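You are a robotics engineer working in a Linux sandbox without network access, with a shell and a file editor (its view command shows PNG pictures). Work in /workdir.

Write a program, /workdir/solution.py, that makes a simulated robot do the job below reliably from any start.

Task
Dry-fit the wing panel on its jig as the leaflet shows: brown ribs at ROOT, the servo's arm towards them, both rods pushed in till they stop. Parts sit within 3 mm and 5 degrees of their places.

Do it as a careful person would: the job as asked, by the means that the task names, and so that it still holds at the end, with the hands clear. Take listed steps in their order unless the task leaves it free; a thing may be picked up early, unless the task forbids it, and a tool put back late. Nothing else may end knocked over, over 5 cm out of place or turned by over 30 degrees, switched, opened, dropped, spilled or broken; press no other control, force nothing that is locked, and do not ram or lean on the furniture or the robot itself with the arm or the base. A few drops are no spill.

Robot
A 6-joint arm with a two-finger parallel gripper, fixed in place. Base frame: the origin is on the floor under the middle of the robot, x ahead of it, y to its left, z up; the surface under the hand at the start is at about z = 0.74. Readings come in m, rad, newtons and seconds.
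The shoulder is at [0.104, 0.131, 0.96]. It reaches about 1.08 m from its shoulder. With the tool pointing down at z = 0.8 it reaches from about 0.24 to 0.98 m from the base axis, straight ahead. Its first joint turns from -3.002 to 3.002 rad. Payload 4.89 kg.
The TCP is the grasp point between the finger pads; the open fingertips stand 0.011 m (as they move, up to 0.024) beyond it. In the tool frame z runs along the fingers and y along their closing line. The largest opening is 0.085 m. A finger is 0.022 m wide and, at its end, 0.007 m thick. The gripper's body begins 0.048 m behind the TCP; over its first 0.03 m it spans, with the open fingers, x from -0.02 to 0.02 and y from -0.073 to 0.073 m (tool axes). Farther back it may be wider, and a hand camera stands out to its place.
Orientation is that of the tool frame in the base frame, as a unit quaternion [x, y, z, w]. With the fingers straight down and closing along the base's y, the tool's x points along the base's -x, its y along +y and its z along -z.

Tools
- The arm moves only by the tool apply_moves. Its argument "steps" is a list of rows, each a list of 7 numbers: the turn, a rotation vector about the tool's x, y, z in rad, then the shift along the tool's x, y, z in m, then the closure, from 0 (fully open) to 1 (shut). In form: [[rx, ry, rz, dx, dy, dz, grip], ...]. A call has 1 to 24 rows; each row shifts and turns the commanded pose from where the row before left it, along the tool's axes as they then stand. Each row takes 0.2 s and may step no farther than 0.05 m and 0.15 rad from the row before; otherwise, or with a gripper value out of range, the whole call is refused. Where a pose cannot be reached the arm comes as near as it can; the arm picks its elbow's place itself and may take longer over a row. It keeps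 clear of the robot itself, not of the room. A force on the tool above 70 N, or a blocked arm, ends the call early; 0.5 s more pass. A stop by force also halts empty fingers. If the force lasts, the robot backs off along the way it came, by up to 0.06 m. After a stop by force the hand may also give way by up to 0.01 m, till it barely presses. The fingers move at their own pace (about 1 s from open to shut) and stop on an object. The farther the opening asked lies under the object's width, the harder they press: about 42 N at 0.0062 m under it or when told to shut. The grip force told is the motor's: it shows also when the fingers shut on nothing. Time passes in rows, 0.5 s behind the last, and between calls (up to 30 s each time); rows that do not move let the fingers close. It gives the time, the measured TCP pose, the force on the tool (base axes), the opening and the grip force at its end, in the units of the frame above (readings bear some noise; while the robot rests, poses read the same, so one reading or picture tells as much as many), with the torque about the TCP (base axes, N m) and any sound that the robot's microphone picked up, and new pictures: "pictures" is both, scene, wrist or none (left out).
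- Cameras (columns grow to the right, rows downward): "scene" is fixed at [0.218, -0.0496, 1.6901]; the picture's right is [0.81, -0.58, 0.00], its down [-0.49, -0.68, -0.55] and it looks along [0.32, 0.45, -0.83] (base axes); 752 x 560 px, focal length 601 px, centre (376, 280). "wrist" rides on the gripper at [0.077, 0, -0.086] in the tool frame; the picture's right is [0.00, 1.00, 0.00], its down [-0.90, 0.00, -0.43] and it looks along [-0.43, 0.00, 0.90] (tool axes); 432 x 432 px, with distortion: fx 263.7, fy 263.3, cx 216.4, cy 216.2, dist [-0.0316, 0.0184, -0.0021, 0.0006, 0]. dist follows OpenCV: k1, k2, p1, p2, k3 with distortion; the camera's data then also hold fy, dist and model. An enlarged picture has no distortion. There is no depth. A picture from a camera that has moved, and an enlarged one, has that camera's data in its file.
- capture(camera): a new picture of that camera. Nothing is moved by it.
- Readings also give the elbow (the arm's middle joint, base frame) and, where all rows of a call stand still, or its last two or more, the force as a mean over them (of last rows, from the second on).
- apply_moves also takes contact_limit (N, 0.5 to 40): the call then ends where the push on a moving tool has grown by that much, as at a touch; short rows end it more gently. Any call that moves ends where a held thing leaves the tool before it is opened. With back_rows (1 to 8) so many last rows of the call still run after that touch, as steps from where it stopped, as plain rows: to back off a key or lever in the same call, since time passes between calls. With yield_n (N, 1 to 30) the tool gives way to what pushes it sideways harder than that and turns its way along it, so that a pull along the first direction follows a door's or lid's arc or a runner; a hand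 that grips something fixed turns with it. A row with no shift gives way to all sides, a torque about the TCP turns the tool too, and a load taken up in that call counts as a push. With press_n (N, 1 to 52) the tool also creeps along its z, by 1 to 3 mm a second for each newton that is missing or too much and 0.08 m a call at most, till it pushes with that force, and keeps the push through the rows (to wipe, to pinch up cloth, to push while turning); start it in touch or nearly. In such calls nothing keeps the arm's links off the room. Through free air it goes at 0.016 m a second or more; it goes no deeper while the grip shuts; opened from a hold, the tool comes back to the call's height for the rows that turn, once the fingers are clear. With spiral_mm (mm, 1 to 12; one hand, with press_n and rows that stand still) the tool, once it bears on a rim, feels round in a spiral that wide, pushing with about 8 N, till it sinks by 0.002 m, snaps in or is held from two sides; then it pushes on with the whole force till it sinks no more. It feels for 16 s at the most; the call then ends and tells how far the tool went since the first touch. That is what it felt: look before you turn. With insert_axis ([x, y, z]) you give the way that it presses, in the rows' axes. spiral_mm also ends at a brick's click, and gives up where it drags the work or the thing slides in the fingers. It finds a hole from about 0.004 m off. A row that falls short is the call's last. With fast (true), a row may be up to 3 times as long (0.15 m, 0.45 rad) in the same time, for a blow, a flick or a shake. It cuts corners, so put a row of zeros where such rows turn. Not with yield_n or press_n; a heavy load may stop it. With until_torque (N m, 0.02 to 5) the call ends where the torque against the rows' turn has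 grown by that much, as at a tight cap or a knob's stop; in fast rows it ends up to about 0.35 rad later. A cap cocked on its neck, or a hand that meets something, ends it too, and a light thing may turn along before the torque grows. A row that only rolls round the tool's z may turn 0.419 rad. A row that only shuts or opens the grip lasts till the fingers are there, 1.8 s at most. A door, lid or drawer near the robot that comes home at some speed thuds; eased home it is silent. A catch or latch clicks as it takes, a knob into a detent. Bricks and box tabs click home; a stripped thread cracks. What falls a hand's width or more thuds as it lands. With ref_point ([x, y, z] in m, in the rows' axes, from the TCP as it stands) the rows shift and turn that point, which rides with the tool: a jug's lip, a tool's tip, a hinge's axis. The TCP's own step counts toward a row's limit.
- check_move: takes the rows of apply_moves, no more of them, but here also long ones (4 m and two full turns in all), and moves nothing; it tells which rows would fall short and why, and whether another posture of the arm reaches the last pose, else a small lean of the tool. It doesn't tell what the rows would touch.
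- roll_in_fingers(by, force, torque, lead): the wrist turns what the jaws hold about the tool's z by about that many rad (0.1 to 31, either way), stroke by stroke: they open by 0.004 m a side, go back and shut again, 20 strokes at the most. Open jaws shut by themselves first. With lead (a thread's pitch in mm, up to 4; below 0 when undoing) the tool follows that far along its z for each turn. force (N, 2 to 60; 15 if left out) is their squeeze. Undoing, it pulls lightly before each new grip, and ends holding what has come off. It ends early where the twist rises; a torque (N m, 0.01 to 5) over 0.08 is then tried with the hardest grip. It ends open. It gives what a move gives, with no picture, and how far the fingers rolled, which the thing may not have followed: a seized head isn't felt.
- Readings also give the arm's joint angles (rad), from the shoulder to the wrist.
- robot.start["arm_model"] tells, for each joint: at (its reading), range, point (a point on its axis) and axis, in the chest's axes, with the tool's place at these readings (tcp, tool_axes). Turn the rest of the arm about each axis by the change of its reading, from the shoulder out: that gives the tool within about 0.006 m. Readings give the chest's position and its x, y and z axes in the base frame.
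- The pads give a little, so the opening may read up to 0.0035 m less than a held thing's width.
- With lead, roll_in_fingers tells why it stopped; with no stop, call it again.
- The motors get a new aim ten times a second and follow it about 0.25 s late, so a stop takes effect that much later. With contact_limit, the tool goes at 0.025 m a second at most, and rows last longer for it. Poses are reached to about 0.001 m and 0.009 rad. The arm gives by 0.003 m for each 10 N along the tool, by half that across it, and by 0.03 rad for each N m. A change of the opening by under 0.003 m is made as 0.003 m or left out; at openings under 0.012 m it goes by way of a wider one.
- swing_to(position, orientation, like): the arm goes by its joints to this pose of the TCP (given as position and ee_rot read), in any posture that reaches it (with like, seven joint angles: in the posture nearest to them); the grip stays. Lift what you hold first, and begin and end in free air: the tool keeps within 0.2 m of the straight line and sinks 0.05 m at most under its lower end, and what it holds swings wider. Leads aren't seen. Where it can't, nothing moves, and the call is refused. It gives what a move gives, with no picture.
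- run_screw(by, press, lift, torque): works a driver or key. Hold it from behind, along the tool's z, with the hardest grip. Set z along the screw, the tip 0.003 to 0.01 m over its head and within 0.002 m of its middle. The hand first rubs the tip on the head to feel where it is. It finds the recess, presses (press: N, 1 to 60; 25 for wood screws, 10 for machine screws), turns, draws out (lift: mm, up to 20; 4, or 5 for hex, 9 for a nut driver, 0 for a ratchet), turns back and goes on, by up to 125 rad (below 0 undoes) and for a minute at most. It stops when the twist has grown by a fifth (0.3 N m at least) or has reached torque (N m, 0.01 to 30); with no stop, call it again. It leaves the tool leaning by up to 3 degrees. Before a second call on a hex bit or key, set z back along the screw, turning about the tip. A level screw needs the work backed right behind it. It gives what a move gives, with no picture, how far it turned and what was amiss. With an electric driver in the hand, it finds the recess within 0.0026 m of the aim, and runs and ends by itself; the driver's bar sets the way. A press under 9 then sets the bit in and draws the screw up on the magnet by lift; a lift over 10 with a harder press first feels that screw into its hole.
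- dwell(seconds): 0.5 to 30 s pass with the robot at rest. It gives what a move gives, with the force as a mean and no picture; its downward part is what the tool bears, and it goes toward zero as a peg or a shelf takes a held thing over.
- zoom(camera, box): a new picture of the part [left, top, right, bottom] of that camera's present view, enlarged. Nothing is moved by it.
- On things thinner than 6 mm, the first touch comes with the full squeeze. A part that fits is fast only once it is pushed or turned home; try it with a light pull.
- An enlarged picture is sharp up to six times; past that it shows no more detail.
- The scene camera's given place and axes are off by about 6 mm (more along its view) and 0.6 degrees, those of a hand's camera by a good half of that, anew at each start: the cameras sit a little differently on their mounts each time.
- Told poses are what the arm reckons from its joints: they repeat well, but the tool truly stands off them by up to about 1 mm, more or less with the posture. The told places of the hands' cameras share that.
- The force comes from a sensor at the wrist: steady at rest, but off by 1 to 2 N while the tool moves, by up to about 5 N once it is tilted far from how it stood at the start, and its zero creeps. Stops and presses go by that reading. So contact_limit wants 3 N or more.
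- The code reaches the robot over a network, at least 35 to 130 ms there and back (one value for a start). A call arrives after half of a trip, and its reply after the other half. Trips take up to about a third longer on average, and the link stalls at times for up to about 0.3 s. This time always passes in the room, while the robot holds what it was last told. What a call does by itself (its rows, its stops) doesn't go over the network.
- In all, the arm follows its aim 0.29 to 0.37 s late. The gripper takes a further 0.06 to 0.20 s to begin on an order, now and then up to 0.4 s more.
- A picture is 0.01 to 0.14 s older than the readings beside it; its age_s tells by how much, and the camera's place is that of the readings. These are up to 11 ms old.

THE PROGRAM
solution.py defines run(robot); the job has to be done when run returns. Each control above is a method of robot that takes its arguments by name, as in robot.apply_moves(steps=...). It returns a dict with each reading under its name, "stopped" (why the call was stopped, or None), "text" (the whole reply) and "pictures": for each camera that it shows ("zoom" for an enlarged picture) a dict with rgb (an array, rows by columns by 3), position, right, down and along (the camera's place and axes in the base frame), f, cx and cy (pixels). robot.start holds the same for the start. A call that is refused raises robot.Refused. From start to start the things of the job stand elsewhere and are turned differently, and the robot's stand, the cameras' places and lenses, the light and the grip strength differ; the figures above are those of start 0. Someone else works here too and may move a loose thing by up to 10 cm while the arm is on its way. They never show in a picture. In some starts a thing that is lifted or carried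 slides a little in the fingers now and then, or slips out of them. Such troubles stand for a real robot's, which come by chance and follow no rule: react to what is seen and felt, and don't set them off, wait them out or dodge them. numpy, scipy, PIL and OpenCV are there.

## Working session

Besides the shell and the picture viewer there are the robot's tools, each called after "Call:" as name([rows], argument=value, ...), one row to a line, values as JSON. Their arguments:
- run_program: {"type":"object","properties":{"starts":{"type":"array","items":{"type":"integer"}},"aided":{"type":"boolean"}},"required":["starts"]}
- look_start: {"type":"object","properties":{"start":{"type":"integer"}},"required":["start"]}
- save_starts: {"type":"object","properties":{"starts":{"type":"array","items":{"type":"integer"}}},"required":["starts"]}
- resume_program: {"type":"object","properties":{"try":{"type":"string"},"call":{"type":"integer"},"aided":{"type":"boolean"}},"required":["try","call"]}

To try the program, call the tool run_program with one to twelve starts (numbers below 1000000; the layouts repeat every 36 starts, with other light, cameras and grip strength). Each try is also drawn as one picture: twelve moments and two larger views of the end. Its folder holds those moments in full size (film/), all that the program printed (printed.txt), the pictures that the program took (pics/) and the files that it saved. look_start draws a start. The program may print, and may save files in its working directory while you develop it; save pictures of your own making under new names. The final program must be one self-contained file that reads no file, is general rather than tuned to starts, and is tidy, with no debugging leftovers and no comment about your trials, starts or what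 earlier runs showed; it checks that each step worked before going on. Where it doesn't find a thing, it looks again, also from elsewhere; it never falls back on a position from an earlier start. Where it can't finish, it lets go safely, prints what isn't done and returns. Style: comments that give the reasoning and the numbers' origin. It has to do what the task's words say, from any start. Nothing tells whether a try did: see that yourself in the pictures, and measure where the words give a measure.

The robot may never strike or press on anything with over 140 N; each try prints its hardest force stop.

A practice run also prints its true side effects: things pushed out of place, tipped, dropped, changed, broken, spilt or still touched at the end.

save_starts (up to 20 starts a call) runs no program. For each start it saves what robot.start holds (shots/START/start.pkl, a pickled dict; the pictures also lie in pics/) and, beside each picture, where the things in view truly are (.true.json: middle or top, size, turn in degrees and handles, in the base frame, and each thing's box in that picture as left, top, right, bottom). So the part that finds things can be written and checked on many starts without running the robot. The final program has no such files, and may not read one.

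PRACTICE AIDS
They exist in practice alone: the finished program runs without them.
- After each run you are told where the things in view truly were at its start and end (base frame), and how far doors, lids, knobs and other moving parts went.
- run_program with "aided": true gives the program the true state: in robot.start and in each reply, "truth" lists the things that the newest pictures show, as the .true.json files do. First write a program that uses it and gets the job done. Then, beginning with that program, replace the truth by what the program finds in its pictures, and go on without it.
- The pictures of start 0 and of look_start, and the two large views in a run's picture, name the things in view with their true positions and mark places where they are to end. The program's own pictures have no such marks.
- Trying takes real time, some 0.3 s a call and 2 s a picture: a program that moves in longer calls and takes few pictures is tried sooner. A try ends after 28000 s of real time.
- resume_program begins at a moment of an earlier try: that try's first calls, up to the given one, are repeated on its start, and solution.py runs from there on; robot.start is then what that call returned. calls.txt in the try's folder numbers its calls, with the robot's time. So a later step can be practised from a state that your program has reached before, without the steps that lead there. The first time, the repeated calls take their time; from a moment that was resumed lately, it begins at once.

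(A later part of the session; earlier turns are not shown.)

View /workdir/runs/018_start42/plan.png

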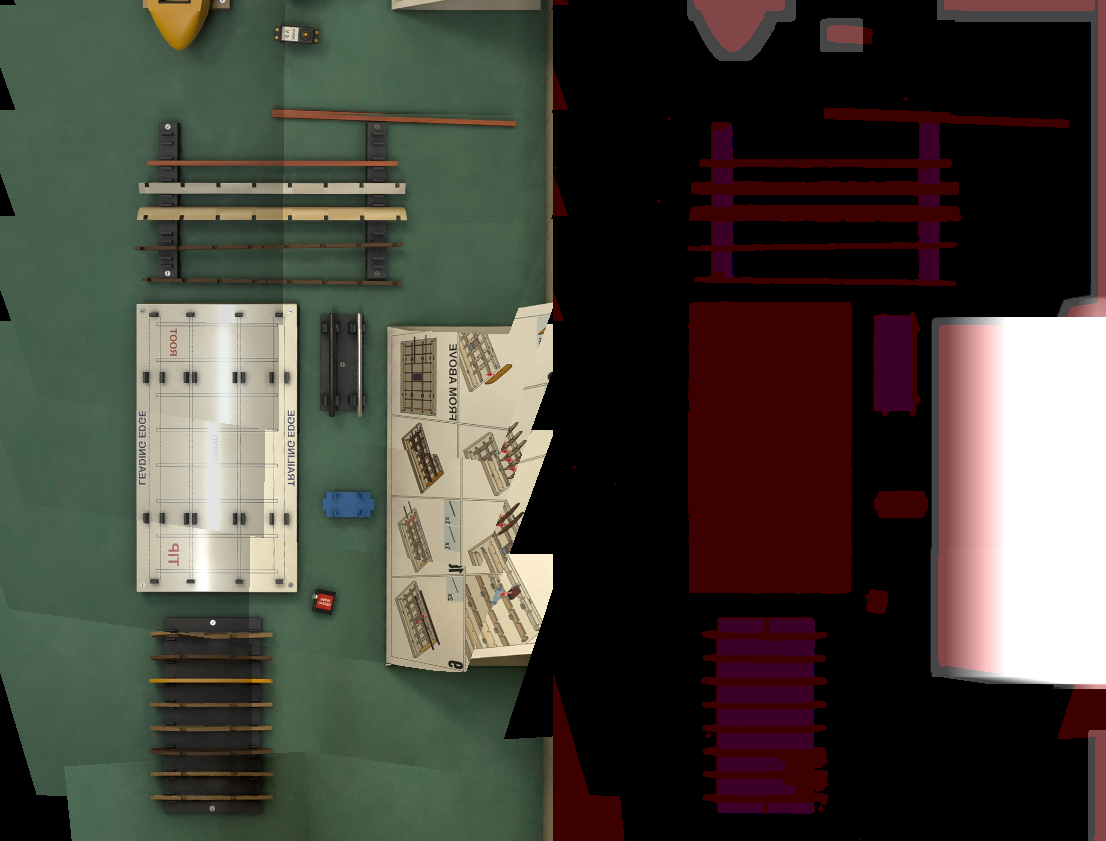

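```bash
cd /workdir; wc -l src/*.py dev/*.py; cat src/00_head.py src/10_shapes.py src/15_kinds.py
```

```text
    77 src/00_head.py
   196 src/10_shapes.py
   167 src/15_kinds.py
   196 src/20_hand.py
   182 src/30_fit.py
   161 src/40_search.py
   299 src/50_bench.py
    85 src/60_grip.py
   317 src/70_job.py
    15 dev/ba0.py
    85 dev/ba1.py
    22 dev/dbg.py
    60 dev/lib0.py
    30 dev/meas.py
    27 dev/meas2.py
    10 dev/mont.py
    23 dev/o_col.py
     6 dev/o_jig.py
    12 dev/o_ov.py
    19 dev/o_rod.py
    14 dev/o_search.py
    24 dev/o_servo.py
    48 dev/off.py
    13 dev/reach.py
    13 dev/t_look.py
    21 dev/t_noise.py
    19 dev/t_run.py
    23 dev/t_survey.py
  2164 total
"""Dry-fit the wing panel on its jig, in the order of the leaflet.

Lengths are in mm and poses are 4 x 4 matrices; metres appear only at the robot's controls.
"""
import itertools
from dataclasses import dataclass

import cv2
import numpy as np
from scipy.spatial.transform import Rotation


class Trouble(Exception):
    """The job can't go on; the message says what was seen or felt."""


class Mishap(Trouble):
    """A step did not work out, but is worth another try."""


# ---------------------------------------------------------------------------------------------
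# Poses
# ---------------------------------------------------------------------------------------------

def frame(axes=np.eye(3), origin=(0, 0, 0)):
    pose = np.eye(4)
    pose[:3, :3], pose[:3, 3] = axes, origin
    return pose


def shift(x=0.0, y=0.0, z=0.0):
    return frame(origin=(x, y, z))


def turn(axis, degrees):
    return frame(Rotation.from_euler(axis, degrees, degrees=True).as_matrix())


def inverse(pose):
    return frame(pose[:3, :3].T, -pose[:3, :3].T @ pose[:3, 3])


def carry(pose, points):
    """The points, given in the pose's own axes, in the axes that the pose is given in."""
    return np.asarray(points, float) @ pose[:3, :3].T + pose[:3, 3]


def to_vector(pose):
    """A pose as six numbers: its shift (mm) and its rotation vector (rad)."""
    return np.r_[pose[:3, 3], Rotation.from_matrix(pose[:3, :3]).as_rotvec()]


def from_vector(vector):
    return frame(Rotation.from_rotvec(vector[3:]).as_matrix(), vector[:3])


def blend(start, end, share):
    return start @ from_vector(share * to_vector(inverse(start) @ end))


def heading(pose):
    """The direction of the pose's x axis seen from above, in degrees."""
    return np.degrees(np.arctan2(pose[1, 0], pose[0, 0]))


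def unit(vectors):
    return vectors / np.maximum(np.linalg.norm(vectors, axis=-1, keepdims=True), 1e-9)


def wrap(degrees):
    return (degrees + 180) % 360 - 180


# The tool with its fingers straight down, closing along y, and the camera on the -x side.
DOWN = frame(np.diag([-1.0, 1.0, -1.0]))


# ---------------------------------------------------------------------------------------------
# Solids
# ---------------------------------------------------------------------------------------------

def box(xs, ys, zs):
    """A cell: eight corners, with x changing slowest and z fastest."""
    return np.array(list(itertools.product(xs, ys, zs)), float)


def slabs(top, bottom, ys):
    """Cells of a plate between two outlines z(x), given as corner lists; it spans ys."""
    cells = []
    breaks = np.unique([x for x, _ in [*top, *bottom]])
    for left, right in zip(breaks, breaks[1:]):
        # Read a hair inside the slab, since an outline may jump at a break.
        cells.append([(x, y, np.interp(inside, *np.transpose(outline)))
                      for x, inside in ((left, left + 1e-6), (right, right - 1e-6))
                      for y in ys for outline in (bottom, top)])
    return list(np.array(cells))


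def bar(top, bottom, xs):
    """Cells of a bar along x whose section lies between two outlines z(y)."""
    return [cell.reshape(2, 2, 2, 3).transpose(1, 0, 2, 3).reshape(8, 3)[:, [1, 0, 2]]
            for cell in slabs(top, bottom, xs)]


def notch(middle, width, rim, floor, bevel=(0, 0)):
    """Outline corners of a notch cut from the level rim to the level floor."""
    half, knee = width / 2, rim + np.sign(floor - rim) * bevel[1]
    side = [(half + bevel[0], rim), (half, knee), (half, floor)]
    return [(middle - x, z) for x, z in side] + [(middle + x, z) for x, z in side[::-1]]


class Solid:
    """A body made of convex six-sided cells, with sample points along its edges."""

    FACES = np.array([(0, 1, 3, 2), (4, 5, 7, 6), (0, 1, 5, 4), (2, 3, 7, 6), (0, 2, 6, 4),
                      (1, 3, 7, 5)])
    EDGES = [(a, a | bit) for a in range(8) for bit in (1, 2, 4) if not a & bit]

    def __init__(self, cells, spacing=3.0, smooth=False):
        self.smooth = smooth            # its facets stand for a round surface
        self.cells = np.array(cells, float)
        self.corners = self.cells.reshape(-1, 3)
        self.low, self.high = self.corners.min(0), self.corners.max(0)
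        self.size, self.middle = self.high - self.low, (self.high + self.low) / 2
        self.extremes = box(*zip(self.low, self.high))
        quads = self.cells[:, self.FACES]
        normals = unit(np.cross(quads[:, :, 2] - quads[:, :, 0], quads[:, :, 3] - quads[:, :, 1]))
        outward = quads.mean(2) - self.cells.mean(1)[:, None]
        self.normals = normals * np.sign((normals * outward).sum(-1, keepdims=True))
        self.offsets = (self.normals * quads.mean(2)).sum(-1)
        self.points, self.tangents = self._edge_samples(spacing)

    def _heights(self, points):
        """Height of each point over each face of each cell."""
        flat = points @ self.normals.reshape(-1, 3).T - self.offsets.ravel()
        return flat.reshape(len(points), len(self.cells), 6)

    def distance(self, points):
        """Distance from the surface, negative inside (a little short beside edges)."""
        return self._heights(points).max(2).min(1)

    def clearance(self, points, most):
        """The least distance of any of the points, or most if they are all farther off."""
        near = points[((points > self.low - most) & (points < self.high + most)).all(1)]
        return self.distance(near).min(initial=most)

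    def core(self):
        """Points well inside the body, spread all over its length."""
        points = self.middle + (self.points - self.middle) * (0.97, 0.4, 0.85)
        return points[self.distance(points) < 0]

    def centroid(self):
        grid = np.random.default_rng(0).uniform(self.low, self.high, (4000, 3))
        return grid[self.distance(grid) < 0].mean(0)

    def blocks(self, points, eye):
        """Whether the body stands between each point and the eye."""
        start = self._heights(points)
        rate = self._heights(eye[None]) - start
        crossing = -start / np.where(np.abs(rate) < 1e-9, 1e-9, rate)
        enter = np.where(rate <= -1e-9, crossing, 0).max(2)
        leave = np.where(rate > -1e-9, crossing, 1).min(2)
        return (np.maximum(enter, 0) < np.minimum(leave, 1)).any(1)

    def _edge_samples(self, spacing):
        """Points a hair outside the body's creases; seams between cells are left out."""
        points, tangents = [], []
        for cell, (a, b) in itertools.product(self.cells, self.EDGES):
            length = np.linalg.norm(cell[b] - cell[a])
            if length > 0.9:
                count = int(np.ceil(min(length / spacing + 1, length / 1.2)))
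                shares = (np.arange(count) + 0.5) / count
                points.extend(cell[a] + np.outer(shares, cell[b] - cell[a]))
                tangents.extend([(cell[b] - cell[a]) / length] * count)
        _, first = np.unique(np.round(points, 2) + 0.0, axis=0, return_index=True)
        points, tangents = np.array(points)[first], np.array(tangents)[first]
        # On a flat face just half of a small ring round the point is free of material.
        across = unit(np.cross(tangents, (0.31, 0.52, 0.79)))
        ring = [np.cos(a) * across + np.sin(a) * np.cross(tangents, across)
                for a in np.arange(32) * np.pi / 16]
        free = np.array([self.distance(points + 0.02 * way) > 0 for way in ring])
        crease = (free.sum(0) != 16) & free.any(0)
        outward = unit((free[..., None] * ring).sum(0))
        return (points + 0.02 * outward)[crease], tangents[crease]


# ---------------------------------------------------------------------------------------------
# The kit, as measured in close pictures of it
# ---------------------------------------------------------------------------------------------
# The jig's axes: x from the leading to the trailing edge, y from ROOT to TIP, z up from the
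# middle of its top. Every part has its length along x, is gripped across y, and stands on z = 0.

BOARD = (200, 360, 18)
STATIONS = np.arange(-154, 155, 44)             # y of the ribs, ROOT first
SPAR_LINES = (-32, 28)                          # x of the two spars
LEADING_LINE, TRAILING_LINE = -77, 77.5         # x of the edge strips' middles
STRIP_END = 164                                 # half the length of spars and strips
TOP_SPAR_FLOORS = (21.2, 16)                    # z of the ribs' two top notches
ROD_HOLES = ((-18, 13), (45, 9.5))              # x and z of the brown ribs' holes
ROD_LENGTH = 130
SLOT_BEVEL = (1.2, 2)
RIB_BOTTOM = [(-75, 0), *notch(-32, 4.5, 0, 7.2, SLOT_BEVEL), *notch(28, 4.5, 0, 7.2, SLOT_BEVEL),
              (76, 0)]
RIB_TOP = [(-75, 13.5), (-71.5, 16), (-60, 21.5), (-45, 26), (-36.4, 27), (-35.3, 25),
           (-35.3, 21.2), (-28.7, 21.2), (-28.7, 26), (-27.6, 28), (-4, 27), (23.6, 22.8),
           (24.7, 20.8), (24.7, 16), (31.3, 16), (31.3, 19), (32.4, 21), (56, 16), (76, 10)]
PLATE_TOP = [(-75, 18), (-71, 27), (-62, 33), (-44, 36), (36, 36), (62, 32), (72, 25), (76, 16)]


def slotted_spar_solid():
    cuts = sorted([(y, 4.5, 14, 6.8, SLOT_BEVEL) for y in STATIONS] + [(0, 14.6, 14, 10, (0.9, 2))])
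    top = [(-STRIP_END, 14), *[corner for cut in cuts for corner in notch(*cut)], (STRIP_END, 14)]
    return Solid(slabs(top, [(-STRIP_END, 0), (STRIP_END, 0)], (-2, 2)), 5)


def edge_strip_solid(back, front):
    """A strip from two sections: the whole back, and the front that is notched for the ribs."""
    def piece(top, xs):
        return bar(top, [(top[0][0], 0), (top[-1][0], 0)], xs)
    ends = np.sort(np.r_[-STRIP_END, STATIONS - 2.6, STATIONS + 2.6, STRIP_END]).reshape(-1, 2)
    return Solid(piece(back, (-STRIP_END, STRIP_END)) + [c for xs in ends for c in piece(front, xs)], 5)


def tray_solid():
    cells = [box((-27.7, 27.7), (-15.5, 15.5), (0, 3)), box((-32, -27.7), (-7, 7), (0, 3)),
             box((27.7, 32), (-7, 7), (0, 3))]
    for sx, sy in itertools.product((-1, 1), repeat=2):
        cells += [box((15.3 * sx, 18.3 * sx), (6.3 * sy, 12.3 * sy), (3, 8.5)),
                  box((11.8 * sx, 17.8 * sx), (12.3 * sy, 15.3 * sy), (3, 8.5))]
    return Solid(cells)


def servo_solid():
    """The case, its label, and the arm that stands up beside its +x face."""
    arm = [(x, 4 + side * half, z) for x in (13.6, 15.6) for side in (-1, 1)
           for half, z in ((3, 4), (2, 26.5))]
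    return Solid([box((-12, 12), (-15, 15), (0, 11)), box((-9, 9), (-9, 9), (11, 11.05)), arm], 2)


def rod_solid(diameter):
    """A rod as a bar of 14 sides."""
    angles = np.linspace(np.pi, 0, 8) * 0.998 + 0.003
    top = np.c_[np.cos(angles), 1 + np.sin(angles)] * diameter / 2
    bottom = np.c_[top[:, 0], diameter - top[:, 1]]
    return Solid(bar(top, bottom, (-ROD_LENGTH / 2, ROD_LENGTH / 2)), 3, smooth=True)


def jig_solid():
    """The board with its guide pegs: a pair on each strip at y = +-88, and a stop at each end."""
    cells = [box((-BOARD[0] / 2, BOARD[0] / 2), (-BOARD[1] / 2, BOARD[1] / 2), (-BOARD[2], 0))]
    for x, width in ((LEADING_LINE, 14), (SPAR_LINES[0], 4), (SPAR_LINES[1], 4), (TRAILING_LINE, 13)):
        for sx, sy in itertools.product((-1, 1), repeat=2):
            face = x + sx * (width / 2 + 0.4)
            cells.append(box((face, face + 3.8 * sx), (81 * sy, 95 * sy), (0, 6)))
        cells += [box((x - 4, x + 4), (164.4 * sy, 168.4 * sy), (0, 8)) for sy in (-1, 1)]
    return Solid(cells)


def printed_lines():
    """Points and directions along the parts' outlines that are printed on the jig."""
    long_lines = np.array([-84, -70.2, -33.85, -30.15, 26.15, 29.85, 71.15, 84])
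    cross_lines = np.r_[STATIONS - 1.88, STATIONS + 1.88]
    samples = [(x, y, 0, 0, 1, 0) for x in long_lines for y in np.arange(-160, 161, 4)
               if np.abs(cross_lines - y).min() > 3]
    samples += [(x, y, 0, 1, 0, 0) for y in cross_lines for x in np.arange(-66, 68, 4)
                if np.abs(long_lines - x).min() > 3]
    return np.hsplit(np.array(samples, float), 2)


JIG, JIG_LINES = jig_solid(), printed_lines()
BARE_BOARD = Solid(JIG.cells[:1], 8)


# A colour is three logarithms: red over green, blue over green, and brightness, each against the
# jig's white. A thing's colours are a path from its lit faces to its shaded ones.
WHITE = [(0, 0, 0.2), (0, -0.03, -0.7)]
FIXTURE = [(-0.03, 0.09, -0.9), (-0.05, 0.05, -1.9)]
SERVO_LABEL = [(0.75, 0, -0.5), (1.25, -0.2, -0.9)]


CRADLE, CRADLE_PITCH = (120, 50), 34            # the rods' holder, and the rods' distance in it
QUARTER_TURNS = [frame(axes) for axes in Rotation.create_group("O").as_matrix()]


@dataclass(eq=False)
class Kind:
    """A kind of part."""
    name: str
    solid: Solid
    colours: list
    places: list                    # its poses on the jig
    entry: float                    # how far over its place it can first touch something
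    depths: tuple                   # how far the fingertips go down past its top, best first
    stations: tuple = (0,)          # where along it the fingers may hold
    sides: tuple = ()               # the turns that lay it on another side than its foot
    symmetric: bool = False         # whether it is the same end for end
    patches: list = None            # pairs of points and the colours that they show

    def __post_init__(self):
        if not self.patches:
            core = self.solid.core()
            pieces = np.array_split(core[np.argsort(core[:, 0])], 1 + int(self.solid.size[0] / 100))
            self.patches = [(piece, self.colours) for piece in pieces]

    @property
    def rod(self):
        return self.solid.smooth

    def laid(self, ground, lies):
        """Its poses with its middle over the ground frame's origin: in each of the lies, and
        each way round that looks much the same from afar."""
        poses = []
        for lie in lies:
            pose = lie @ shift(*-self.solid.middle)
            pose = shift(z=-carry(pose, self.solid.corners)[:, 2].min()) @ pose
            ways = (0, 90, 180, 270) if self.solid.size[0] < 1.5 * self.solid.size[1] else (0, 180)
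            ways = (0,) if self.symmetric and abs(lie[2, 2]) > 0.5 else ways
            poses += [ground @ turn("z", way) @ pose for way in ways]
        return poses


def make_kit():
    """The kinds of parts, in the order in which the leaflet fits them."""
    spanwise = turn("z", -90)
    strip = dict(entry=8, stations=np.arange(-128, 129, 8))
    left, right, over = [turn("x", degrees) for degrees in (90, -90, 180)]
    edge = dict(strip, sides=(left, right, over))
    rib = dict(entry=16, depths=(12, 8), stations=np.arange(-50, 51, 5), sides=(left, right))
    rib_solid = Solid(slabs(RIB_TOP, RIB_BOTTOM, (-2, 2)))
    leading = edge_strip_solid([(-7, 6), (-5.5, 9.7), (-2, 12.7), (1.4, 14)], [(1.4, 14), (7, 16)])
    trailing = edge_strip_solid([(-6.5, 9), (0.9, 10.4)], [(0.9, 10.4), (6.5, 11.5)])
    servo_patches = [(box((-7, 7), (-7, 7), (11, 11)), SERVO_LABEL),
                     (np.linspace((14.6, 4, 16), (14.6, 4, 26), 8), WHITE)]
    kit = [
        Kind("slotted spar", slotted_spar_solid(),
             [(0.27, -0.41, -0.4), (0.25, -0.45, -1.2), (0.24, -0.2, -0.95)],
             [shift(x) @ spanwise for x in SPAR_LINES],
             depths=(10, 7), sides=(left,), symmetric=True, **strip),
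        Kind("leading edge strip", leading, [(0.1, -0.19, 0.05), (0.09, -0.28, -0.7)],
             [shift(LEADING_LINE) @ spanwise], depths=(14.5,), **edge),
        Kind("trailing edge strip", trailing, WHITE,
             [shift(TRAILING_LINE) @ turn("z", 90)], depths=(9.5,), **edge),
        Kind("servo tray", tray_solid(), [(-0.38, 0.42, -0.45), (-0.5, 0.5, -1.2)],
             [shift(-2, 0, 10)], entry=4, depths=(5, 2.5), sides=(over,), symmetric=True),
        Kind("servo", servo_solid(), [(-0.03, 0, -2.2), (0.03, 0, -1.2), *SERVO_LABEL, *WHITE],
             [shift(-2, 0, 13) @ spanwise], entry=5.5, depths=(4.6,), patches=servo_patches),
        Kind("brown rib", rib_solid, [(0.26, -0.21, -0.9), (0.37, -0.43, -1.7)],
             [shift(0, y) for y in STATIONS[:2]], **rib),
        Kind("pale rib", rib_solid, [(0.21, -0.38, -0.35), (0.18, -0.42, -1.1)],
             [shift(0, y) for y in STATIONS[2:7]], **rib),
        Kind("tip plate", Solid(slabs(PLATE_TOP, RIB_BOTTOM, (-2, 2))),
             [(0.28, -0.8, -0.4), (0.33, -1.7, -0.9)], [shift(0, STATIONS[7])], **rib),
        # A top spar is aimed to end 1 mm short of the tip plate.
        Kind("top spar", Solid([box((-156, 156), (-3, 3), (0, 6))], 5),
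             [(0.49, -0.24, -0.4), (0.53, -0.3, -1.1)],
             [shift(x, -5, z) @ spanwise for x, z in zip(SPAR_LINES, TOP_SPAR_FLOORS)],
             depths=(10, 4.8), symmetric=True, **strip),
    ]
    # A rod stops on the first pale rib, which has no holes. It is held 42 mm from its tail,
    # clear of the cradle's posts, which stand 15 to 28 mm from each end.
    middle = STATIONS[2] - 2 - ROD_LENGTH / 2
    rods = (("black rod", 8, [(-0.02, 0.07, -0.7), (-0.02, 0.02, -1.9)]),
            ("steel rod", 6, [(-0.01, 0.02, 0.2), (-0.06, -0.02, -0.9)]))
    for (name, diameter, colours), (x, z) in zip(rods, ROD_HOLES):
        kit.append(Kind(name, rod_solid(diameter), colours,
                        [shift(x, middle, z - diameter / 2) @ spanwise], entry=0,
                        depths=(diameter / 2 + 6, diameter - 0.8), stations=(-23, 23), symmetric=True))
    return kit


@dataclass(eq=False)
class Part:
    """A part as last seen, with the shares of its edges and of its colours that showed."""
    kind: Kind
    pose: np.ndarray
    edges: float
    colour: float
    place: np.ndarray = None        # its place on the jig, once it sits there

    @property
    def middle(self):
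        return carry(self.pose, self.kind.solid.middle)

    @property
    def corners(self):
        return carry(self.pose, self.kind.solid.extremes)

    @property
    def bearing(self):
        """A frame at its middle, with x along its length and y level. A slope of under 4 mm from
        end to end is only the scatter of a fit."""
        along = self.pose[:3, 0] if abs(self.pose[2, 0]) < 0.7 else self.pose[:3, 1]
        along = unit(along * (1, 1, abs(along[2]) * self.kind.solid.size[0] > 4))
        across = unit(np.cross((0, 0, 1), along))
        return frame(np.transpose([along, across, np.cross(along, across)]), self.middle)

    @property
    def lie(self):
        """The quarter turn on which it lies."""
        axes = (inverse(self.bearing) @ self.pose)[:3, :3]
        return max(QUARTER_TURNS, key=lambda quarter: (quarter[:3, :3] * axes).sum())

    @property
    def upright(self):
        return self.pose[2, 2] > 0.9

    @property
    def squared(self):
        """Its pose without tilts of under 12 degrees, which the fingers' pads take out anyway."""
        pose = self.bearing @ self.lie @ shift(*-self.kind.solid.middle)
        return pose if pose[:3, 2] @ self.pose[:3, 2] > np.cos(np.radians(12)) else self.pose

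    @property
    def ground(self):
        """Its bearing, lowered to its underside."""
        return self.bearing @ shift(z=carry(inverse(self.bearing), self.corners)[:, 2].min())

    @property
    def score(self):
        return self.edges * self.colour

    @property
    def sure(self):
        """True parts show 0.3 to 0.8 of their edges and 0.7 to 1 of their colours."""
        return self.edges > 0.2 and self.colour > 0.5

    def overlaps(self, other):
        """Whether this sighting claims the other part's spot. It may lie on a fitted part."""
        heights = [part.corners[:, 2] for part in (self, other)]
        shared = min(map(max, heights)) - max(map(min, heights))
        if shared < (-6 if other.place is None else 3):
            return False
        for one, two in ((self, other), (other, self)):
            axis = carry(one.bearing, np.linspace((-0.5, 0, 0), (0.5, 0, 0), 20) * one.kind.solid.size)
            outline = cv2.convexHull(two.corners[:, :2].astype(np.float32))
            if np.mean([cv2.pointPolygonTest(outline, point[:2], True) > -2 for point in axis]) > 0.4:
                return True
        return False
```

```bash
cd /workdir; cat src/20_hand.py src/30_fit.py
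```

```text
# ---------------------------------------------------------------------------------------------
# The hand and its camera
# ---------------------------------------------------------------------------------------------

# The camera's stated mount in the tool's axes: it leans 25.5 degrees towards the fingers.
CAMERA = shift(77, 0, -86) @ turn("y", -25.5) @ turn("z", 90)
FULL_GAP = 85.2
PICTURE_SIZE, FOCAL_LENGTH = 432, 264


def fingertip(gap):
    """How far the fingertips stand beyond the TCP: they swing on links of 57 mm."""
    return 24 - 57 + np.sqrt(57 ** 2 - (gap / 2 - 6) ** 2)


def gripper_solid(gap):
    """Wrist, body, camera, links and fingers in the tool's axes, a little too large."""
    tip, half = fingertip(gap), gap / 2
    cells = [box((-38, 38), (-45, 45), (-280, -62)), box((-20, 20), (-60, 60), (-62, -46)),
             box((62, 100), (-20, 20), (-125, -92))]
    for side in (-1, 1):
        levels = [(tip, 11, half, half + 7), (tip - 18, 11, half, half + 8),
                  (tip - 38, 11.5, half, half + 16), (tip - 46, 18, half + 2, half + 30),
                  (-46, 20, 3, 62 + half / 4)]
        for lower, upper in zip(levels, levels[1:]):
            cells.append([(sx * level[1], side * level[2 + k], level[0])
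                          for sx in (-1, 1) for k in (0, 1) for level in (upper, lower)])
    return Solid(cells, 4)


def posture(pose):
    """How many mm the arm could reach beyond this tool pose, and the last joint's angle in
    degrees. The lengths are those of robot.start["arm_model"]."""
    wrist = pose[:3, 3] - 242 * pose[:3, 2] - (60, 0, 960)
    swing = np.arctan2(wrist[1], wrist[0]) - np.arcsin(127 / max(np.hypot(*wrist[:2]), 127))
    sideways = np.array([-np.sin(swing), np.cos(swing), 0])
    forward = unit(np.cross(pose[:3, 2], sideways))
    spare = 817 - np.linalg.norm(wrist - 100 * forward - 127 * sideways)
    return spare, np.degrees(np.arctan2(forward @ pose[:3, 1], -forward @ pose[:3, 0]))


def reachable(pose, margin=18):
    """The arm stops some 15 mm short of full stretch, and its last joint at 175 degrees."""
    spare, twist = posture(pose)
    return spare > margin and abs(twist) < 168


class Picture:
    """A wrist picture with the camera's geometry. Its hand pose comes from the camera's data,
    which are ten times finer than the pose readings."""

    def __init__(self, data, hand):
        self.owner, self.gap = hand, hand.gap
        self.rgb = hand.evenly_exposed(np.asarray(data["rgb"], np.float32))
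        left, _, right = np.linalg.svd(np.transpose([data["right"], data["down"], data["along"]]))
        self.told = frame(left @ right, 1000 * np.asarray(data["position"]))
        self.hand = self.told @ inverse(CAMERA)
        self.focal = np.array([data["f"], data.get("fy", data["f"])])
        self.centre = np.array([data["cx"], data["cy"]])
        self.distortion = data.get("dist", (0, 0, 0, 0, 0))
        self.limit = np.array(self.rgb.shape[1::-1]) - 3

    @property
    def camera(self):
        return self.told @ self.owner.mount_error

    @property
    def eye(self):
        return self.camera[:3, 3]

    def project(self, points, camera=None):
        local = carry(inverse(self.camera if camera is None else camera), points)
        x, y = np.moveaxis(np.clip(local[..., :2] / np.maximum(local[..., 2:], 1), -1.5, 1.5), -1, 0)
        k1, k2, p1, p2, _ = self.distortion
        r2 = x * x + y * y
        radial = 1 + k1 * r2 + k2 * r2 * r2
        return self.centre + self.focal * np.stack(
            [x * radial + 2 * p1 * x * y + p2 * (r2 + 2 * x * x),
             y * radial + 2 * p2 * x * y + p1 * (r2 + 2 * y * y)], -1)

    def colours(self, pixels):
        """Colours at a two-dimensional array of pixel positions."""
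        return cv2.remap(self.rgb, pixels.astype(np.float32), None, cv2.INTER_LINEAR,
                         borderMode=cv2.BORDER_REPLICATE)

    def sees(self, points, bodies=()):
        """Whether points are in the picture and hidden neither by the gripper nor by bodies,
        which are pairs of a solid and its pose."""
        pixels = self.project(points)
        seen = ((pixels > 2) & (pixels < self.limit)).all(-1)
        for solid, pose in [(self.owner.gripper(self.gap), self.hand), *bodies]:
            back = inverse(pose)
            seen[seen] = ~solid.blocks(carry(back, points[seen]), carry(back, self.eye))
        return seen


class Hand:
    """Moves the tool through poses in the base frame and takes the wrist pictures."""

    def __init__(self, robot):
        self.robot, self.reading = robot, robot.start
        self.mount_error = np.eye(4)
        self.white = None               # the colour that this camera gives the jig
        self.table_tint = None
        self.closure = 0.0
        self.aim = self.pose            # what the robot's commanded pose is believed to be
        self._grippers = {}

    @property
    def pose(self):
        return frame(Rotation.from_quat(self.reading["ee_rot"]).as_matrix(),
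                     1000 * np.asarray(self.reading["position"]))

    @property
    def gap(self):
        return 1000 * self.reading["finger_gap"]

    @property
    def force(self):
        return np.array(self.reading["force"], float)

    def gripper(self, gap):
        gap = round(gap)
        if gap not in self._grippers:
            self._grippers[gap] = gripper_solid(gap)
        return self._grippers[gap]

    def tint(self, rgb):
        """Colours in the terms of the kit's table. The 8 added levels calm the grain in shadows."""
        red, green, blue = np.moveaxis((rgb + 8) / (self.white + 8), -1, 0)
        return np.log(np.stack([red / green, blue / green, (red + green + blue) / 3], -1))

    def evenly_exposed(self, rgb):
        """Each picture sets its own exposure; this undoes that by the table's brightness."""
        if self.table_tint is None:
            return rgb
        tints = self.tint(cv2.resize(rgb, (54, 54), interpolation=cv2.INTER_AREA)) - self.table_tint
        table = np.linalg.norm(tints[..., :2], axis=2) < 0.08
        return rgb / np.float32(np.exp(np.median(tints[table, 2]))) if table.mean() > 0.1 else rgb

    def _rows(self, poses, stride, swing):
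        rows, last = [], self.aim
        for pose in poses:
            whole = to_vector(inverse(last) @ pose)
            count = int(np.ceil(max(np.linalg.norm(whole[:3]) / stride,
                                    np.linalg.norm(whole[3:]) / swing) - 1e-6))
            for k in range(count):
                axes = Rotation.from_rotvec(whole[3:] * k / count).as_matrix()
                rows.append([*(whole[3:] / count).tolist(),
                             *(axes.T @ whole[:3] / count / 1000).tolist(), self.closure])
            last = pose
        return rows

    def move(self, *poses, stride=40, swing=0.14, **options):
        """Goes through the poses, by stride mm and swing rad a row at most, and comes to rest.
        Returns why the robot stopped short, or None."""
        rows = self._rows(poses, stride, swing) + [[0.0] * 6 + [self.closure]]
        for first in range(0, len(rows), 24):
            self.reading = self.robot.apply_moves(steps=rows[first:first + 24], **options)
            if self.reading["stopped"]:
                self.aim = self.pose
                return self.reading["stopped"]
        # Poses are reached to 1 mm and 0.009 rad. More means that the arm fell short, and the
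        # rest is scatter round the commanded pose, which readings therefore correct only in part.
        miss = to_vector(inverse(poses[-1]) @ self.pose)
        short = np.linalg.norm(miss[:3]) > 6 or np.linalg.norm(miss[3:]) > 0.04
        self.aim = blend(poses[-1], self.pose, 1 if short else 0.5)
        return "out of reach" if short else None

    def way(self, target, level, retreat=0):
        """Poses that lead up to the level (a height of the TCP), across and down to the target.
        The way across lies by retreat nearer to the robot, and on it the wrist turns the way
        round that its last joint allows."""
        start, end = [shift(z=max(level - pose[2, 3], 0)) @ pose for pose in (self.aim, target)]
        twists = [posture(pose)[1] for pose in (start, end)]
        plain = [shift(-retreat) @ pose @ turn("z", -twist) for pose, twist in zip((start, end), twists)]
        across = [blend(*plain, share) @ turn("z", np.interp(share, (0, 1), twists))
                  for share in np.linspace(0, 1, 2 + int(abs(twists[1] - twists[0]) / 50))]
        return [start, *across, end, target]

    def open_to(self, gap):
        self.closure = float(np.clip(1 - gap / FULL_GAP, 0, 1))
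        self.reading = self.robot.apply_moves(steps=[[0.0] * 6 + [self.closure]] * 2)

    def picture(self):
        return Picture(self.robot.capture(camera="wrist")["pictures"]["wrist"], self)

    def scene(self):
        return Picture(self.robot.capture(camera="scene")["pictures"]["scene"], self)

    def enlarged(self, middle, size):
        left, top = np.clip(np.subtract(middle, size / 2), 0, PICTURE_SIZE - size)
        area = [float(v) for v in (left, top, left + size, top + size)]
        return Picture(self.robot.zoom(camera="wrist", box=area)["pictures"]["zoom"], self)


# ---------------------------------------------------------------------------------------------
# Fitting a solid to pictures
# ---------------------------------------------------------------------------------------------

STEP = 0.5                                      # px between the samples of a colour profile


def likeness(tints, colours):
    """How near tints lie to a path of colours, from 0 to 1. Light varies the brightness far more
    than the hue, and strong hues more than weak ones."""
    best = 0
    for start, end in zip(np.float32(colours), np.float32(colours)[1:]):
        leeway = np.float32((0.06, 0.08, 0.3)) + np.abs(start + end) * np.float32((0.07, 0.07, 0))
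        way, off = (end - start) / leeway, (tints - start) / leeway
        off -= np.clip(off @ way / (way @ way), 0, 1)[..., None] * way
        best = np.maximum(best, 1 / (1 + ((off ** 2).sum(-1) / 3) ** 2))
    return best


class Marks:
    """Model points in one picture, and for each the few places across its edge where the
    picture shows an edge (or a printed line): offsets in px, and strengths from 0 to 1."""

    def __init__(self, picture, pose, points, tangents, reach):
        self.picture, self.points = picture, points
        world = carry(pose, points)
        self.pixels = picture.project(world)
        along = picture.project(world + 0.5 * tangents @ pose[:3, :3].T) - self.pixels
        self.normals = unit(along[:, ::-1] * (1, -1))
        # The few edges that cross a part's length are all that fixes it lengthwise.
        self.crossing = np.abs(tangents[:, 0]) < 0.7
        self.reach = reach
        steps = int(np.ceil((reach + 3) / STEP))
        self.grid = np.arange(-steps, steps + 1) * STEP
        line = self.pixels[:, None] + self.grid[:, None] * self.normals[:, None]
        self.profiles = np.mean([picture.colours(line + k * unit(along)[:, None])
                                 for k in (-1, 0, 1)], 0)
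        self.inside = ((line > 0) & (line < picture.limit + 2)).all(-1)

    def shifted(self, values, pixels):
        return np.roll(values, -int(pixels / STEP), 1)

    def keep_peaks(self, response, strength):
        before, after = np.roll(response, 1, 1), np.roll(response, -1, 1)
        peak = (response > before) & (response >= after) & (np.abs(self.grid) <= self.reach)
        between = (before - after) / (2 * np.minimum(before + after - 2 * response, -1e-6))
        strength = strength * peak * self.inside
        best = np.argsort(-strength, 1)[:, :2 + int(self.reach / 3)]
        self.offsets = np.take_along_axis(self.grid + STEP * between, best, 1)
        self.strengths = np.take_along_axis(strength, best, 1)
        return self


def edge_marks(picture, solid, pose, colours, bodies, reach):
    """Marks on the solid's visible edges. They count the more, the better the colours on their
    two sides agree with where the solid is."""
    world = carry(pose, solid.points)
    eye = carry(inverse(pose), picture.eye)
    rays = solid.points - eye
    sideways = np.cross(unit(rays), solid.tangents)
    seen = np.linalg.norm(sideways, axis=1) > 0.3           # an edge seen end on has no direction
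    seen[seen] = picture.sees(world[seen], [*bodies, (solid, pose)])
    points, tangents, sideways = solid.points[seen], solid.tangents[seen], unit(sideways[seen])
    # An edge is part of the outline if the solid lies on just one side of it.
    step = 0.2 if solid.smooth else 0.5
    covered = np.array([solid.blocks(points + side * step * sideways + 0.2 * rays[seen], eye)
                        for side in (-1, 1)])
    used = covered[0] != covered[1] if solid.smooth else np.ones(len(points), bool)
    if used.sum() < 6:
        return None
    marks = Marks(picture, pose, points[used], tangents[used], reach)
    towards = picture.project(carry(pose, (points + sideways)[used])) - marks.pixels
    covered = np.where((towards * marks.normals).sum(1) > 0, covered[:, used], covered[::-1, used])
    marks.outline = covered[0] != covered[1]

    change = np.linalg.norm(marks.shifted(marks.profiles, 1) - marks.shifted(marks.profiles, -1), axis=2)
    # Contrast, with a floor that keeps the grain in dark places from counting.
    contrast = change / (np.linalg.norm(marks.profiles, axis=2) + 60)
    strength = contrast ** 2 / (contrast ** 2 + 0.07 ** 2)
    if colours:
        alike = likeness(picture.owner.tint(marks.profiles), colours)
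        sides = [np.maximum(marks.shifted(alike, 1.5 * side), marks.shifted(alike, 2.5 * side))
                 for side in (-1, 1)]
        inner = np.where(covered[0][:, None], sides[0], sides[1])
        outer = np.where(covered[0][:, None], sides[1], sides[0])
        strength *= np.where(marks.outline[:, None], (0.1 + 0.9 * inner) * (1 - 0.5 * outer),
                             0.05 + 0.45 * np.minimum(*sides))
    return marks.keep_peaks(change, strength)


def line_marks(picture, pose, bodies, reach):
    """Marks on the thin dark lines that are printed on the jig."""
    points, tangents = JIG_LINES
    seen = picture.sees(carry(pose, points + (0, 0, 0.05)), [*bodies, (JIG, pose)])
    if seen.sum() < 6:
        return None
    marks = Marks(picture, pose, points[seen], tangents[seen], reach)
    red = marks.profiles[..., 0] + 10                       # blue ink is darkest in the red
    before, after = marks.shifted(red, -2), marks.shifted(red, 2)
    depth = np.maximum(1 - red / np.minimum(before, after), 0)
    marks.outline = np.ones(seen.sum(), bool)
    return marks.keep_peaks(before + after - 2 * red, depth ** 2 / (depth ** 2 + 0.04 ** 2))


def solve(marks, project, sigmas, start, tries):
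    """The small change (a vector, with prior spread sigmas about zero) that lays the points on
    their marks, the share of the points that then lie on one, and how many more that are than
    would by chance (about 15 in 100).

    project(marks, change) gives the points' pixels; the marks were taken at the change start."""
    def across(change):
        return np.concatenate([((project(m, change) - m.pixels) * m.normals).sum(1) for m in marks])

    slopes = np.transpose([across(start + 0.01 * step) / 0.01 for step in np.diag(sigmas)])
    offsets = np.concatenate([m.offsets for m in marks]) + (slopes @ (start / sigmas))[:, None]
    strengths = np.concatenate([m.strengths for m in marks])
    crossing = np.concatenate([m.crossing for m in marks])
    # Crossing edges weigh more, up to half of the whole.
    weights = np.where(crossing, np.clip((~crossing).sum() / max(crossing.sum(), 1), 1, 5), 1)
    weights *= np.where(np.concatenate([m.outline for m in marks]), 1, 0.5)

    def support(changes, blur):
        misses = offsets - (changes @ slopes.T)[..., None]
        return strengths * np.exp(-0.5 * (misses / blur) ** 2)

    def settle(change, blur):
        for blur in np.geomspace(blur, 0.5, 8):
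            pull = support(change, blur)
            total = pull.sum(1)
            targets = (pull * offsets).sum(1) / (total + 1e-9)
            # Neighbouring marks share their errors, so each counts as if good to 2 px only.
            trust = weights * total / (total + 0.15) * np.minimum(strengths.max(1) * 2, 1) / (1.5 + blur) ** 2
            change = np.linalg.solve(slopes.T @ (slopes * trust[:, None]) + np.eye(len(sigmas)),
                                     slopes.T @ (trust * targets))
        return change

    def share(change):
        return support(change, 0.8).max(1) @ weights / weights.sum()

    def best_of(guesses, blur, count):
        rough = support(guesses, blur).max(2) @ weights
        return [settle(guess, blur) for guess in guesses[np.argsort(-rough)[:count]]]

    def merit(change):
        return share(change) * (1 - 0.004 * change @ change)

    blur = max(marks[0].reach / 4, 0.8)
    best = settle(start / sigmas, blur)
    if tries:
        draws = np.random.default_rng(0).normal(size=(200, len(sigmas)))
        best = max([best, *best_of(draws, blur, tries)], key=merit)
        # Long edges leave the first coordinate open, so that one is scanned by itself.
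        scan = np.array([[first, *best[1:]] for first in np.linspace(-3, 3, 41)])
        best = max([best, *best_of(scan, 1, 2)], key=merit)
    return best * sigmas, share(best), (support(best, 0.8).max(1) - 0.15).sum()


def fit(solid, colours, pose, pictures, spread, bodies=(), tries=3):
    """The solid's pose refined in the pictures, and the share and surplus of edges found.
    spread: how far it may be off, along (mm) and about (degrees) its own axes."""
    sigmas = np.r_[spread[:3], np.radians(spread[3:])]
    middle = shift(*solid.middle)

    def moved(change):
        return pose @ middle @ from_vector(change) @ inverse(middle)

    def project(marks, change):
        return marks.picture.project(carry(moved(change), marks.points))

    # The first search covers twice the spread, as the nearest picture shows it.
    scale = max(p.focal[0] / np.linalg.norm(p.eye - carry(pose, solid.middle)) for p in pictures)
    stray = max(*sigmas[:3], *(sigmas[4:] * solid.size[0] / 3))
    change = np.zeros(6)
    for reach, count in ((np.clip(2 * scale * stray, 3, 20), tries), (3, 0)):
        marks = [edge_marks(p, solid, moved(change), colours, bodies, reach) for p in pictures]
        marks = [m for m in marks if m]
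        if not marks:
            return pose, 0.0, 0.0
        change, share, surplus = solve(marks, project, sigmas, change, count)
    return moved(change), share, surplus
```

```bash
cd /workdir; cat src/40_search.py
```

```text
# ---------------------------------------------------------------------------------------------
# Finding things
# ---------------------------------------------------------------------------------------------

class Plan:
    """A view from above of the level z, between two corners, pieced together from pictures.
    Each spot is taken from the camera that stood most nearly over it."""

    def __init__(self, pictures, low, high, z, pitch):
        self.low, self.z, self.pitch = np.asarray(low, float), z, pitch
        x, y = np.meshgrid(*[np.arange(a, b, pitch) for a, b in zip(low, high)])
        self.points = points = np.dstack([x, y, np.full_like(x, z)])
        self.rgb, nearest = np.zeros(points.shape, np.float32), np.full(x.shape, np.inf)
        for picture in pictures:
            pixels = picture.project(points)
            away = np.linalg.norm(points - picture.eye, axis=2)
            better = ((pixels > -1) & (pixels < picture.limit + 3)).all(2) & (away < nearest)
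            self.rgb[better], nearest[better] = picture.colours(pixels)[better], away[better]

    def bars(self, image, length, width, count):
        """The best places (score, x, y, degrees) for a bar that is bright in the image and has
        darker ground on both sides and at both ends."""
        def blur(picture, along, across):
            return cv2.blur(picture, [2 * int(side / self.pitch / 2) + 1 for side in (along, across)])

        def beside(picture, distance, axis):
            return np.maximum(*[np.roll(picture, side * round(distance / self.pitch), axis)
                                for side in (-1, 1)])

        rim = min(2 + width / 12, 6)
        found, size = [], np.array(image.shape[::-1])
        # Half a step of the angle moves the bar's ends by a third of its width.
        steps = int(np.clip(180 / np.degrees(4 / 3 * min(width, 12) / length), 18, 180))
        for degrees in np.arange(steps) * 180 / steps:
            warp = cv2.getRotationMatrix2D((0, 0), degrees, 1)
            corners = np.array([(0, 0), size * (1, 0), size * (0, 1), size]) @ warp[:, :2].T
            warp[:, 2] = 20 - corners.min(0)
            turned = cv2.warpAffine(image, warp, (np.ptp(corners, axis=0) + 40).astype(int))
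            core = blur(turned, 4 * rim, max(0.7 * width, width - 8))
            ridge = core - beside(blur(turned, 4 * rim, rim), width / 2 + 1.5 * rim, 0)
            ends = beside(blur(np.maximum(ridge, 0), 2 * rim, 0), length / 2 + 3 * rim, 1)
            score = blur(ridge, length, 0) - 0.3 * ends
            for _ in range(count):
                _, best, _, (column, row) = cv2.minMaxLoc(score)
                spot = cv2.invertAffineTransform(warp) @ (column, row, 1)
                found.append((best, *(self.low + self.pitch * spot), degrees))
                half = (np.array([0.6 * length, width / 2 + 4]) / self.pitch).astype(int)
                cv2.rectangle(score, (column, row) - half, (column, row) + half, -1, cv2.FILLED)
        kept = []
        for bar in sorted(found, reverse=True):
            offsets = [carry(inverse(shift(*other[1:3]) @ turn("z", other[3])), (*bar[1:3], 0))
                       for other in kept]
            if all(abs(along) > 0.6 * length or abs(across) > width / 2 + 5 + abs(along) / 10
                   for along, across, _ in offsets):
                kept.append(bar)
            if len(kept) == count:
                break
        return kept


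def spot_jig(pictures, low, high, z, pitch):
    """The jig's rough pose, but for its two ends: a white oblong of the board's size. Or None."""
    plan = Plan(pictures, low, high, z, pitch)
    palest = plan.rgb.min(2)
    white = np.clip(palest / (np.percentile(palest, 99) + 1) / 0.3 - 1.3, 0, 1).astype(np.float32)
    score, x, y, degrees = plan.bars(white, BOARD[1], BOARD[0], 1)[0]
    return shift(x, y, z) @ turn("z", degrees - 90) if score > 0.45 else None


def fit_jig(pose, pictures, spread, bodies=(), mount_spread=(1e-3, 1e-4)):
    """Refines the jig's pose by its printed lines and its pegs. Gives the pose, the camera's
    mounting error and the share of the lines found. Both spreads are (mm, degrees)."""
    sigmas = np.repeat([spread[0], np.radians(spread[1]), mount_spread[0], np.radians(mount_spread[1])], 3)
    hand = pictures[0].owner
    mount = hand.mount_error

    def project(marks, change):
        return marks.picture.project(carry(pose @ from_vector(change[:6]), marks.points),
                                     marks.picture.told @ mount @ from_vector(change[6:]))

    change, score = np.zeros(12), 0.0
    for reach, tries in ((np.clip(4 * spread[0], 3, 12), 6), (3, 0)):
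        marks = [line_marks(p, pose @ from_vector(change[:6]), bodies, reach) for p in pictures]
        marks = [m for m in marks if m]
        if marks:
            change, score, _ = solve(marks, project, sigmas, change, tries)
            hand.mount_error = mount @ from_vector(change[6:])
    return pose @ from_vector(change[:6]), score


def colour_share(kind, pose, pictures, bodies=()):
    """How much of the part shows in its own colours, judged by the patch that does worst."""
    shares, seen_tints = [], []
    for points, colours in kind.patches:
        points = carry(pose, points)
        tints = [p.owner.tint(p.colours(p.project(points[seen])[None]))[0]
                 for p in pictures for seen in [p.sees(points, bodies)] if seen.any()]
        if tints:
            shares.append(likeness(np.concatenate(tints), colours).mean())
            seen_tints += tints
    if not shares:
        return 0.0
    if kind.name.endswith("rib"):
        # In shade a pale rib is as dark as a brown one, but it stays yellower: this mix of the
        # two hues is about 0 for pale wood and 0.15 for brown wood in any light.
        redness = np.median(np.concatenate(seen_tints) @ (1, 0.55, 0))
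        debug("redness", redness, np.median(np.concatenate(seen_tints), 0))
        if (redness > 0.075) != (kind.name == "brown rib"):
            return 0.5 * min(shares)
    return min(shares)


def best_match(kind, poses, pictures, spread, bodies=()):
    """The part as it shows in the pictures, fitted from whichever of the poses does best."""
    matches = []
    for pose in poses:
        pose, edges, surplus = fit(kind.solid, kind.colours, pose, pictures, spread, bodies)
        part = Part(kind, pose, edges, colour_share(kind, pose, pictures, bodies))
        # A side with few edges would win by its share alone. In doubt, a part stands upright.
        matches.append((max(surplus, 1e-3 * edges) * part.colour * (1.15 if part.upright else 1), part))
    debug("match", kind.name, *["%.2f/%.2f/%d" % (m.edges, m.colour, e) for e, m in matches])
    return max(matches, key=lambda match: match[0])[1]


def search(wanted, pictures, plan, clutter, known):
    """Finds parts of the wanted kinds (a list, with repeats) other than the known parts."""
    tints = pictures[0].owner.tint(cv2.GaussianBlur(plan.rgb, (0, 0), 0.7)).astype(np.float32)
    # The leaflet's drawings would pass for parts.
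    allowed = plan.rgb.any(2) & ~clutter.at(clutter.leaflet, plan.points)
    found = []

    def missing(kind):
        return wanted.count(kind) - sum(part.kind is kind for part in found)

    def grounds(colours, size, count):
        image = (likeness(tints, colours) * allowed).astype(np.float32)
        return [shift(x, y, plan.z - 7) @ turn("z", degrees)
                for strength, x, y, degrees in plan.bars(image, *size, count) if strength > 0.18]

    def candidates(kind, lies):
        size, colours = np.abs(lies[0][:2, :3]) @ kind.solid.size, kind.colours
        if kind.name == "servo":        # its red label sets it apart from all other dark things
            size, colours = (18, 18), SERVO_LABEL
        spots = grounds(colours, size, missing(kind) + sum(part.kind is kind for part in known + found) + 3)
        if kind.rod:                    # a black rod doesn't stand out from its black cradle
            spots += [cradle @ shift(0, side * CRADLE_PITCH / 2, 10)
                      for cradle in grounds(FIXTURE, CRADLE, 1) for side in (-1, 1)]
        for ground in spots:
            debug("bar", kind.name, len(lies), np.round([*ground[:3, 3], heading(ground)]))
            yield best_match(kind, kind.laid(ground, lies), pictures, (4, 3, 7, 3, 2, 1 + 150 / size[0]))

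    # Most parts stand upright; those that aren't found so are looked for on their sides.
    for upright in (True, False):
        matches = [match for kind in dict.fromkeys(wanted) if missing(kind) and (upright or kind.sides)
                   for match in candidates(kind, [np.eye(4)] if upright else kind.sides)]
        for match in sorted(matches, key=lambda match: -match.score):
            if match.sure and missing(match.kind) and not any(map(match.overlaps, known + found)):
                found.append(match)
    return found
```

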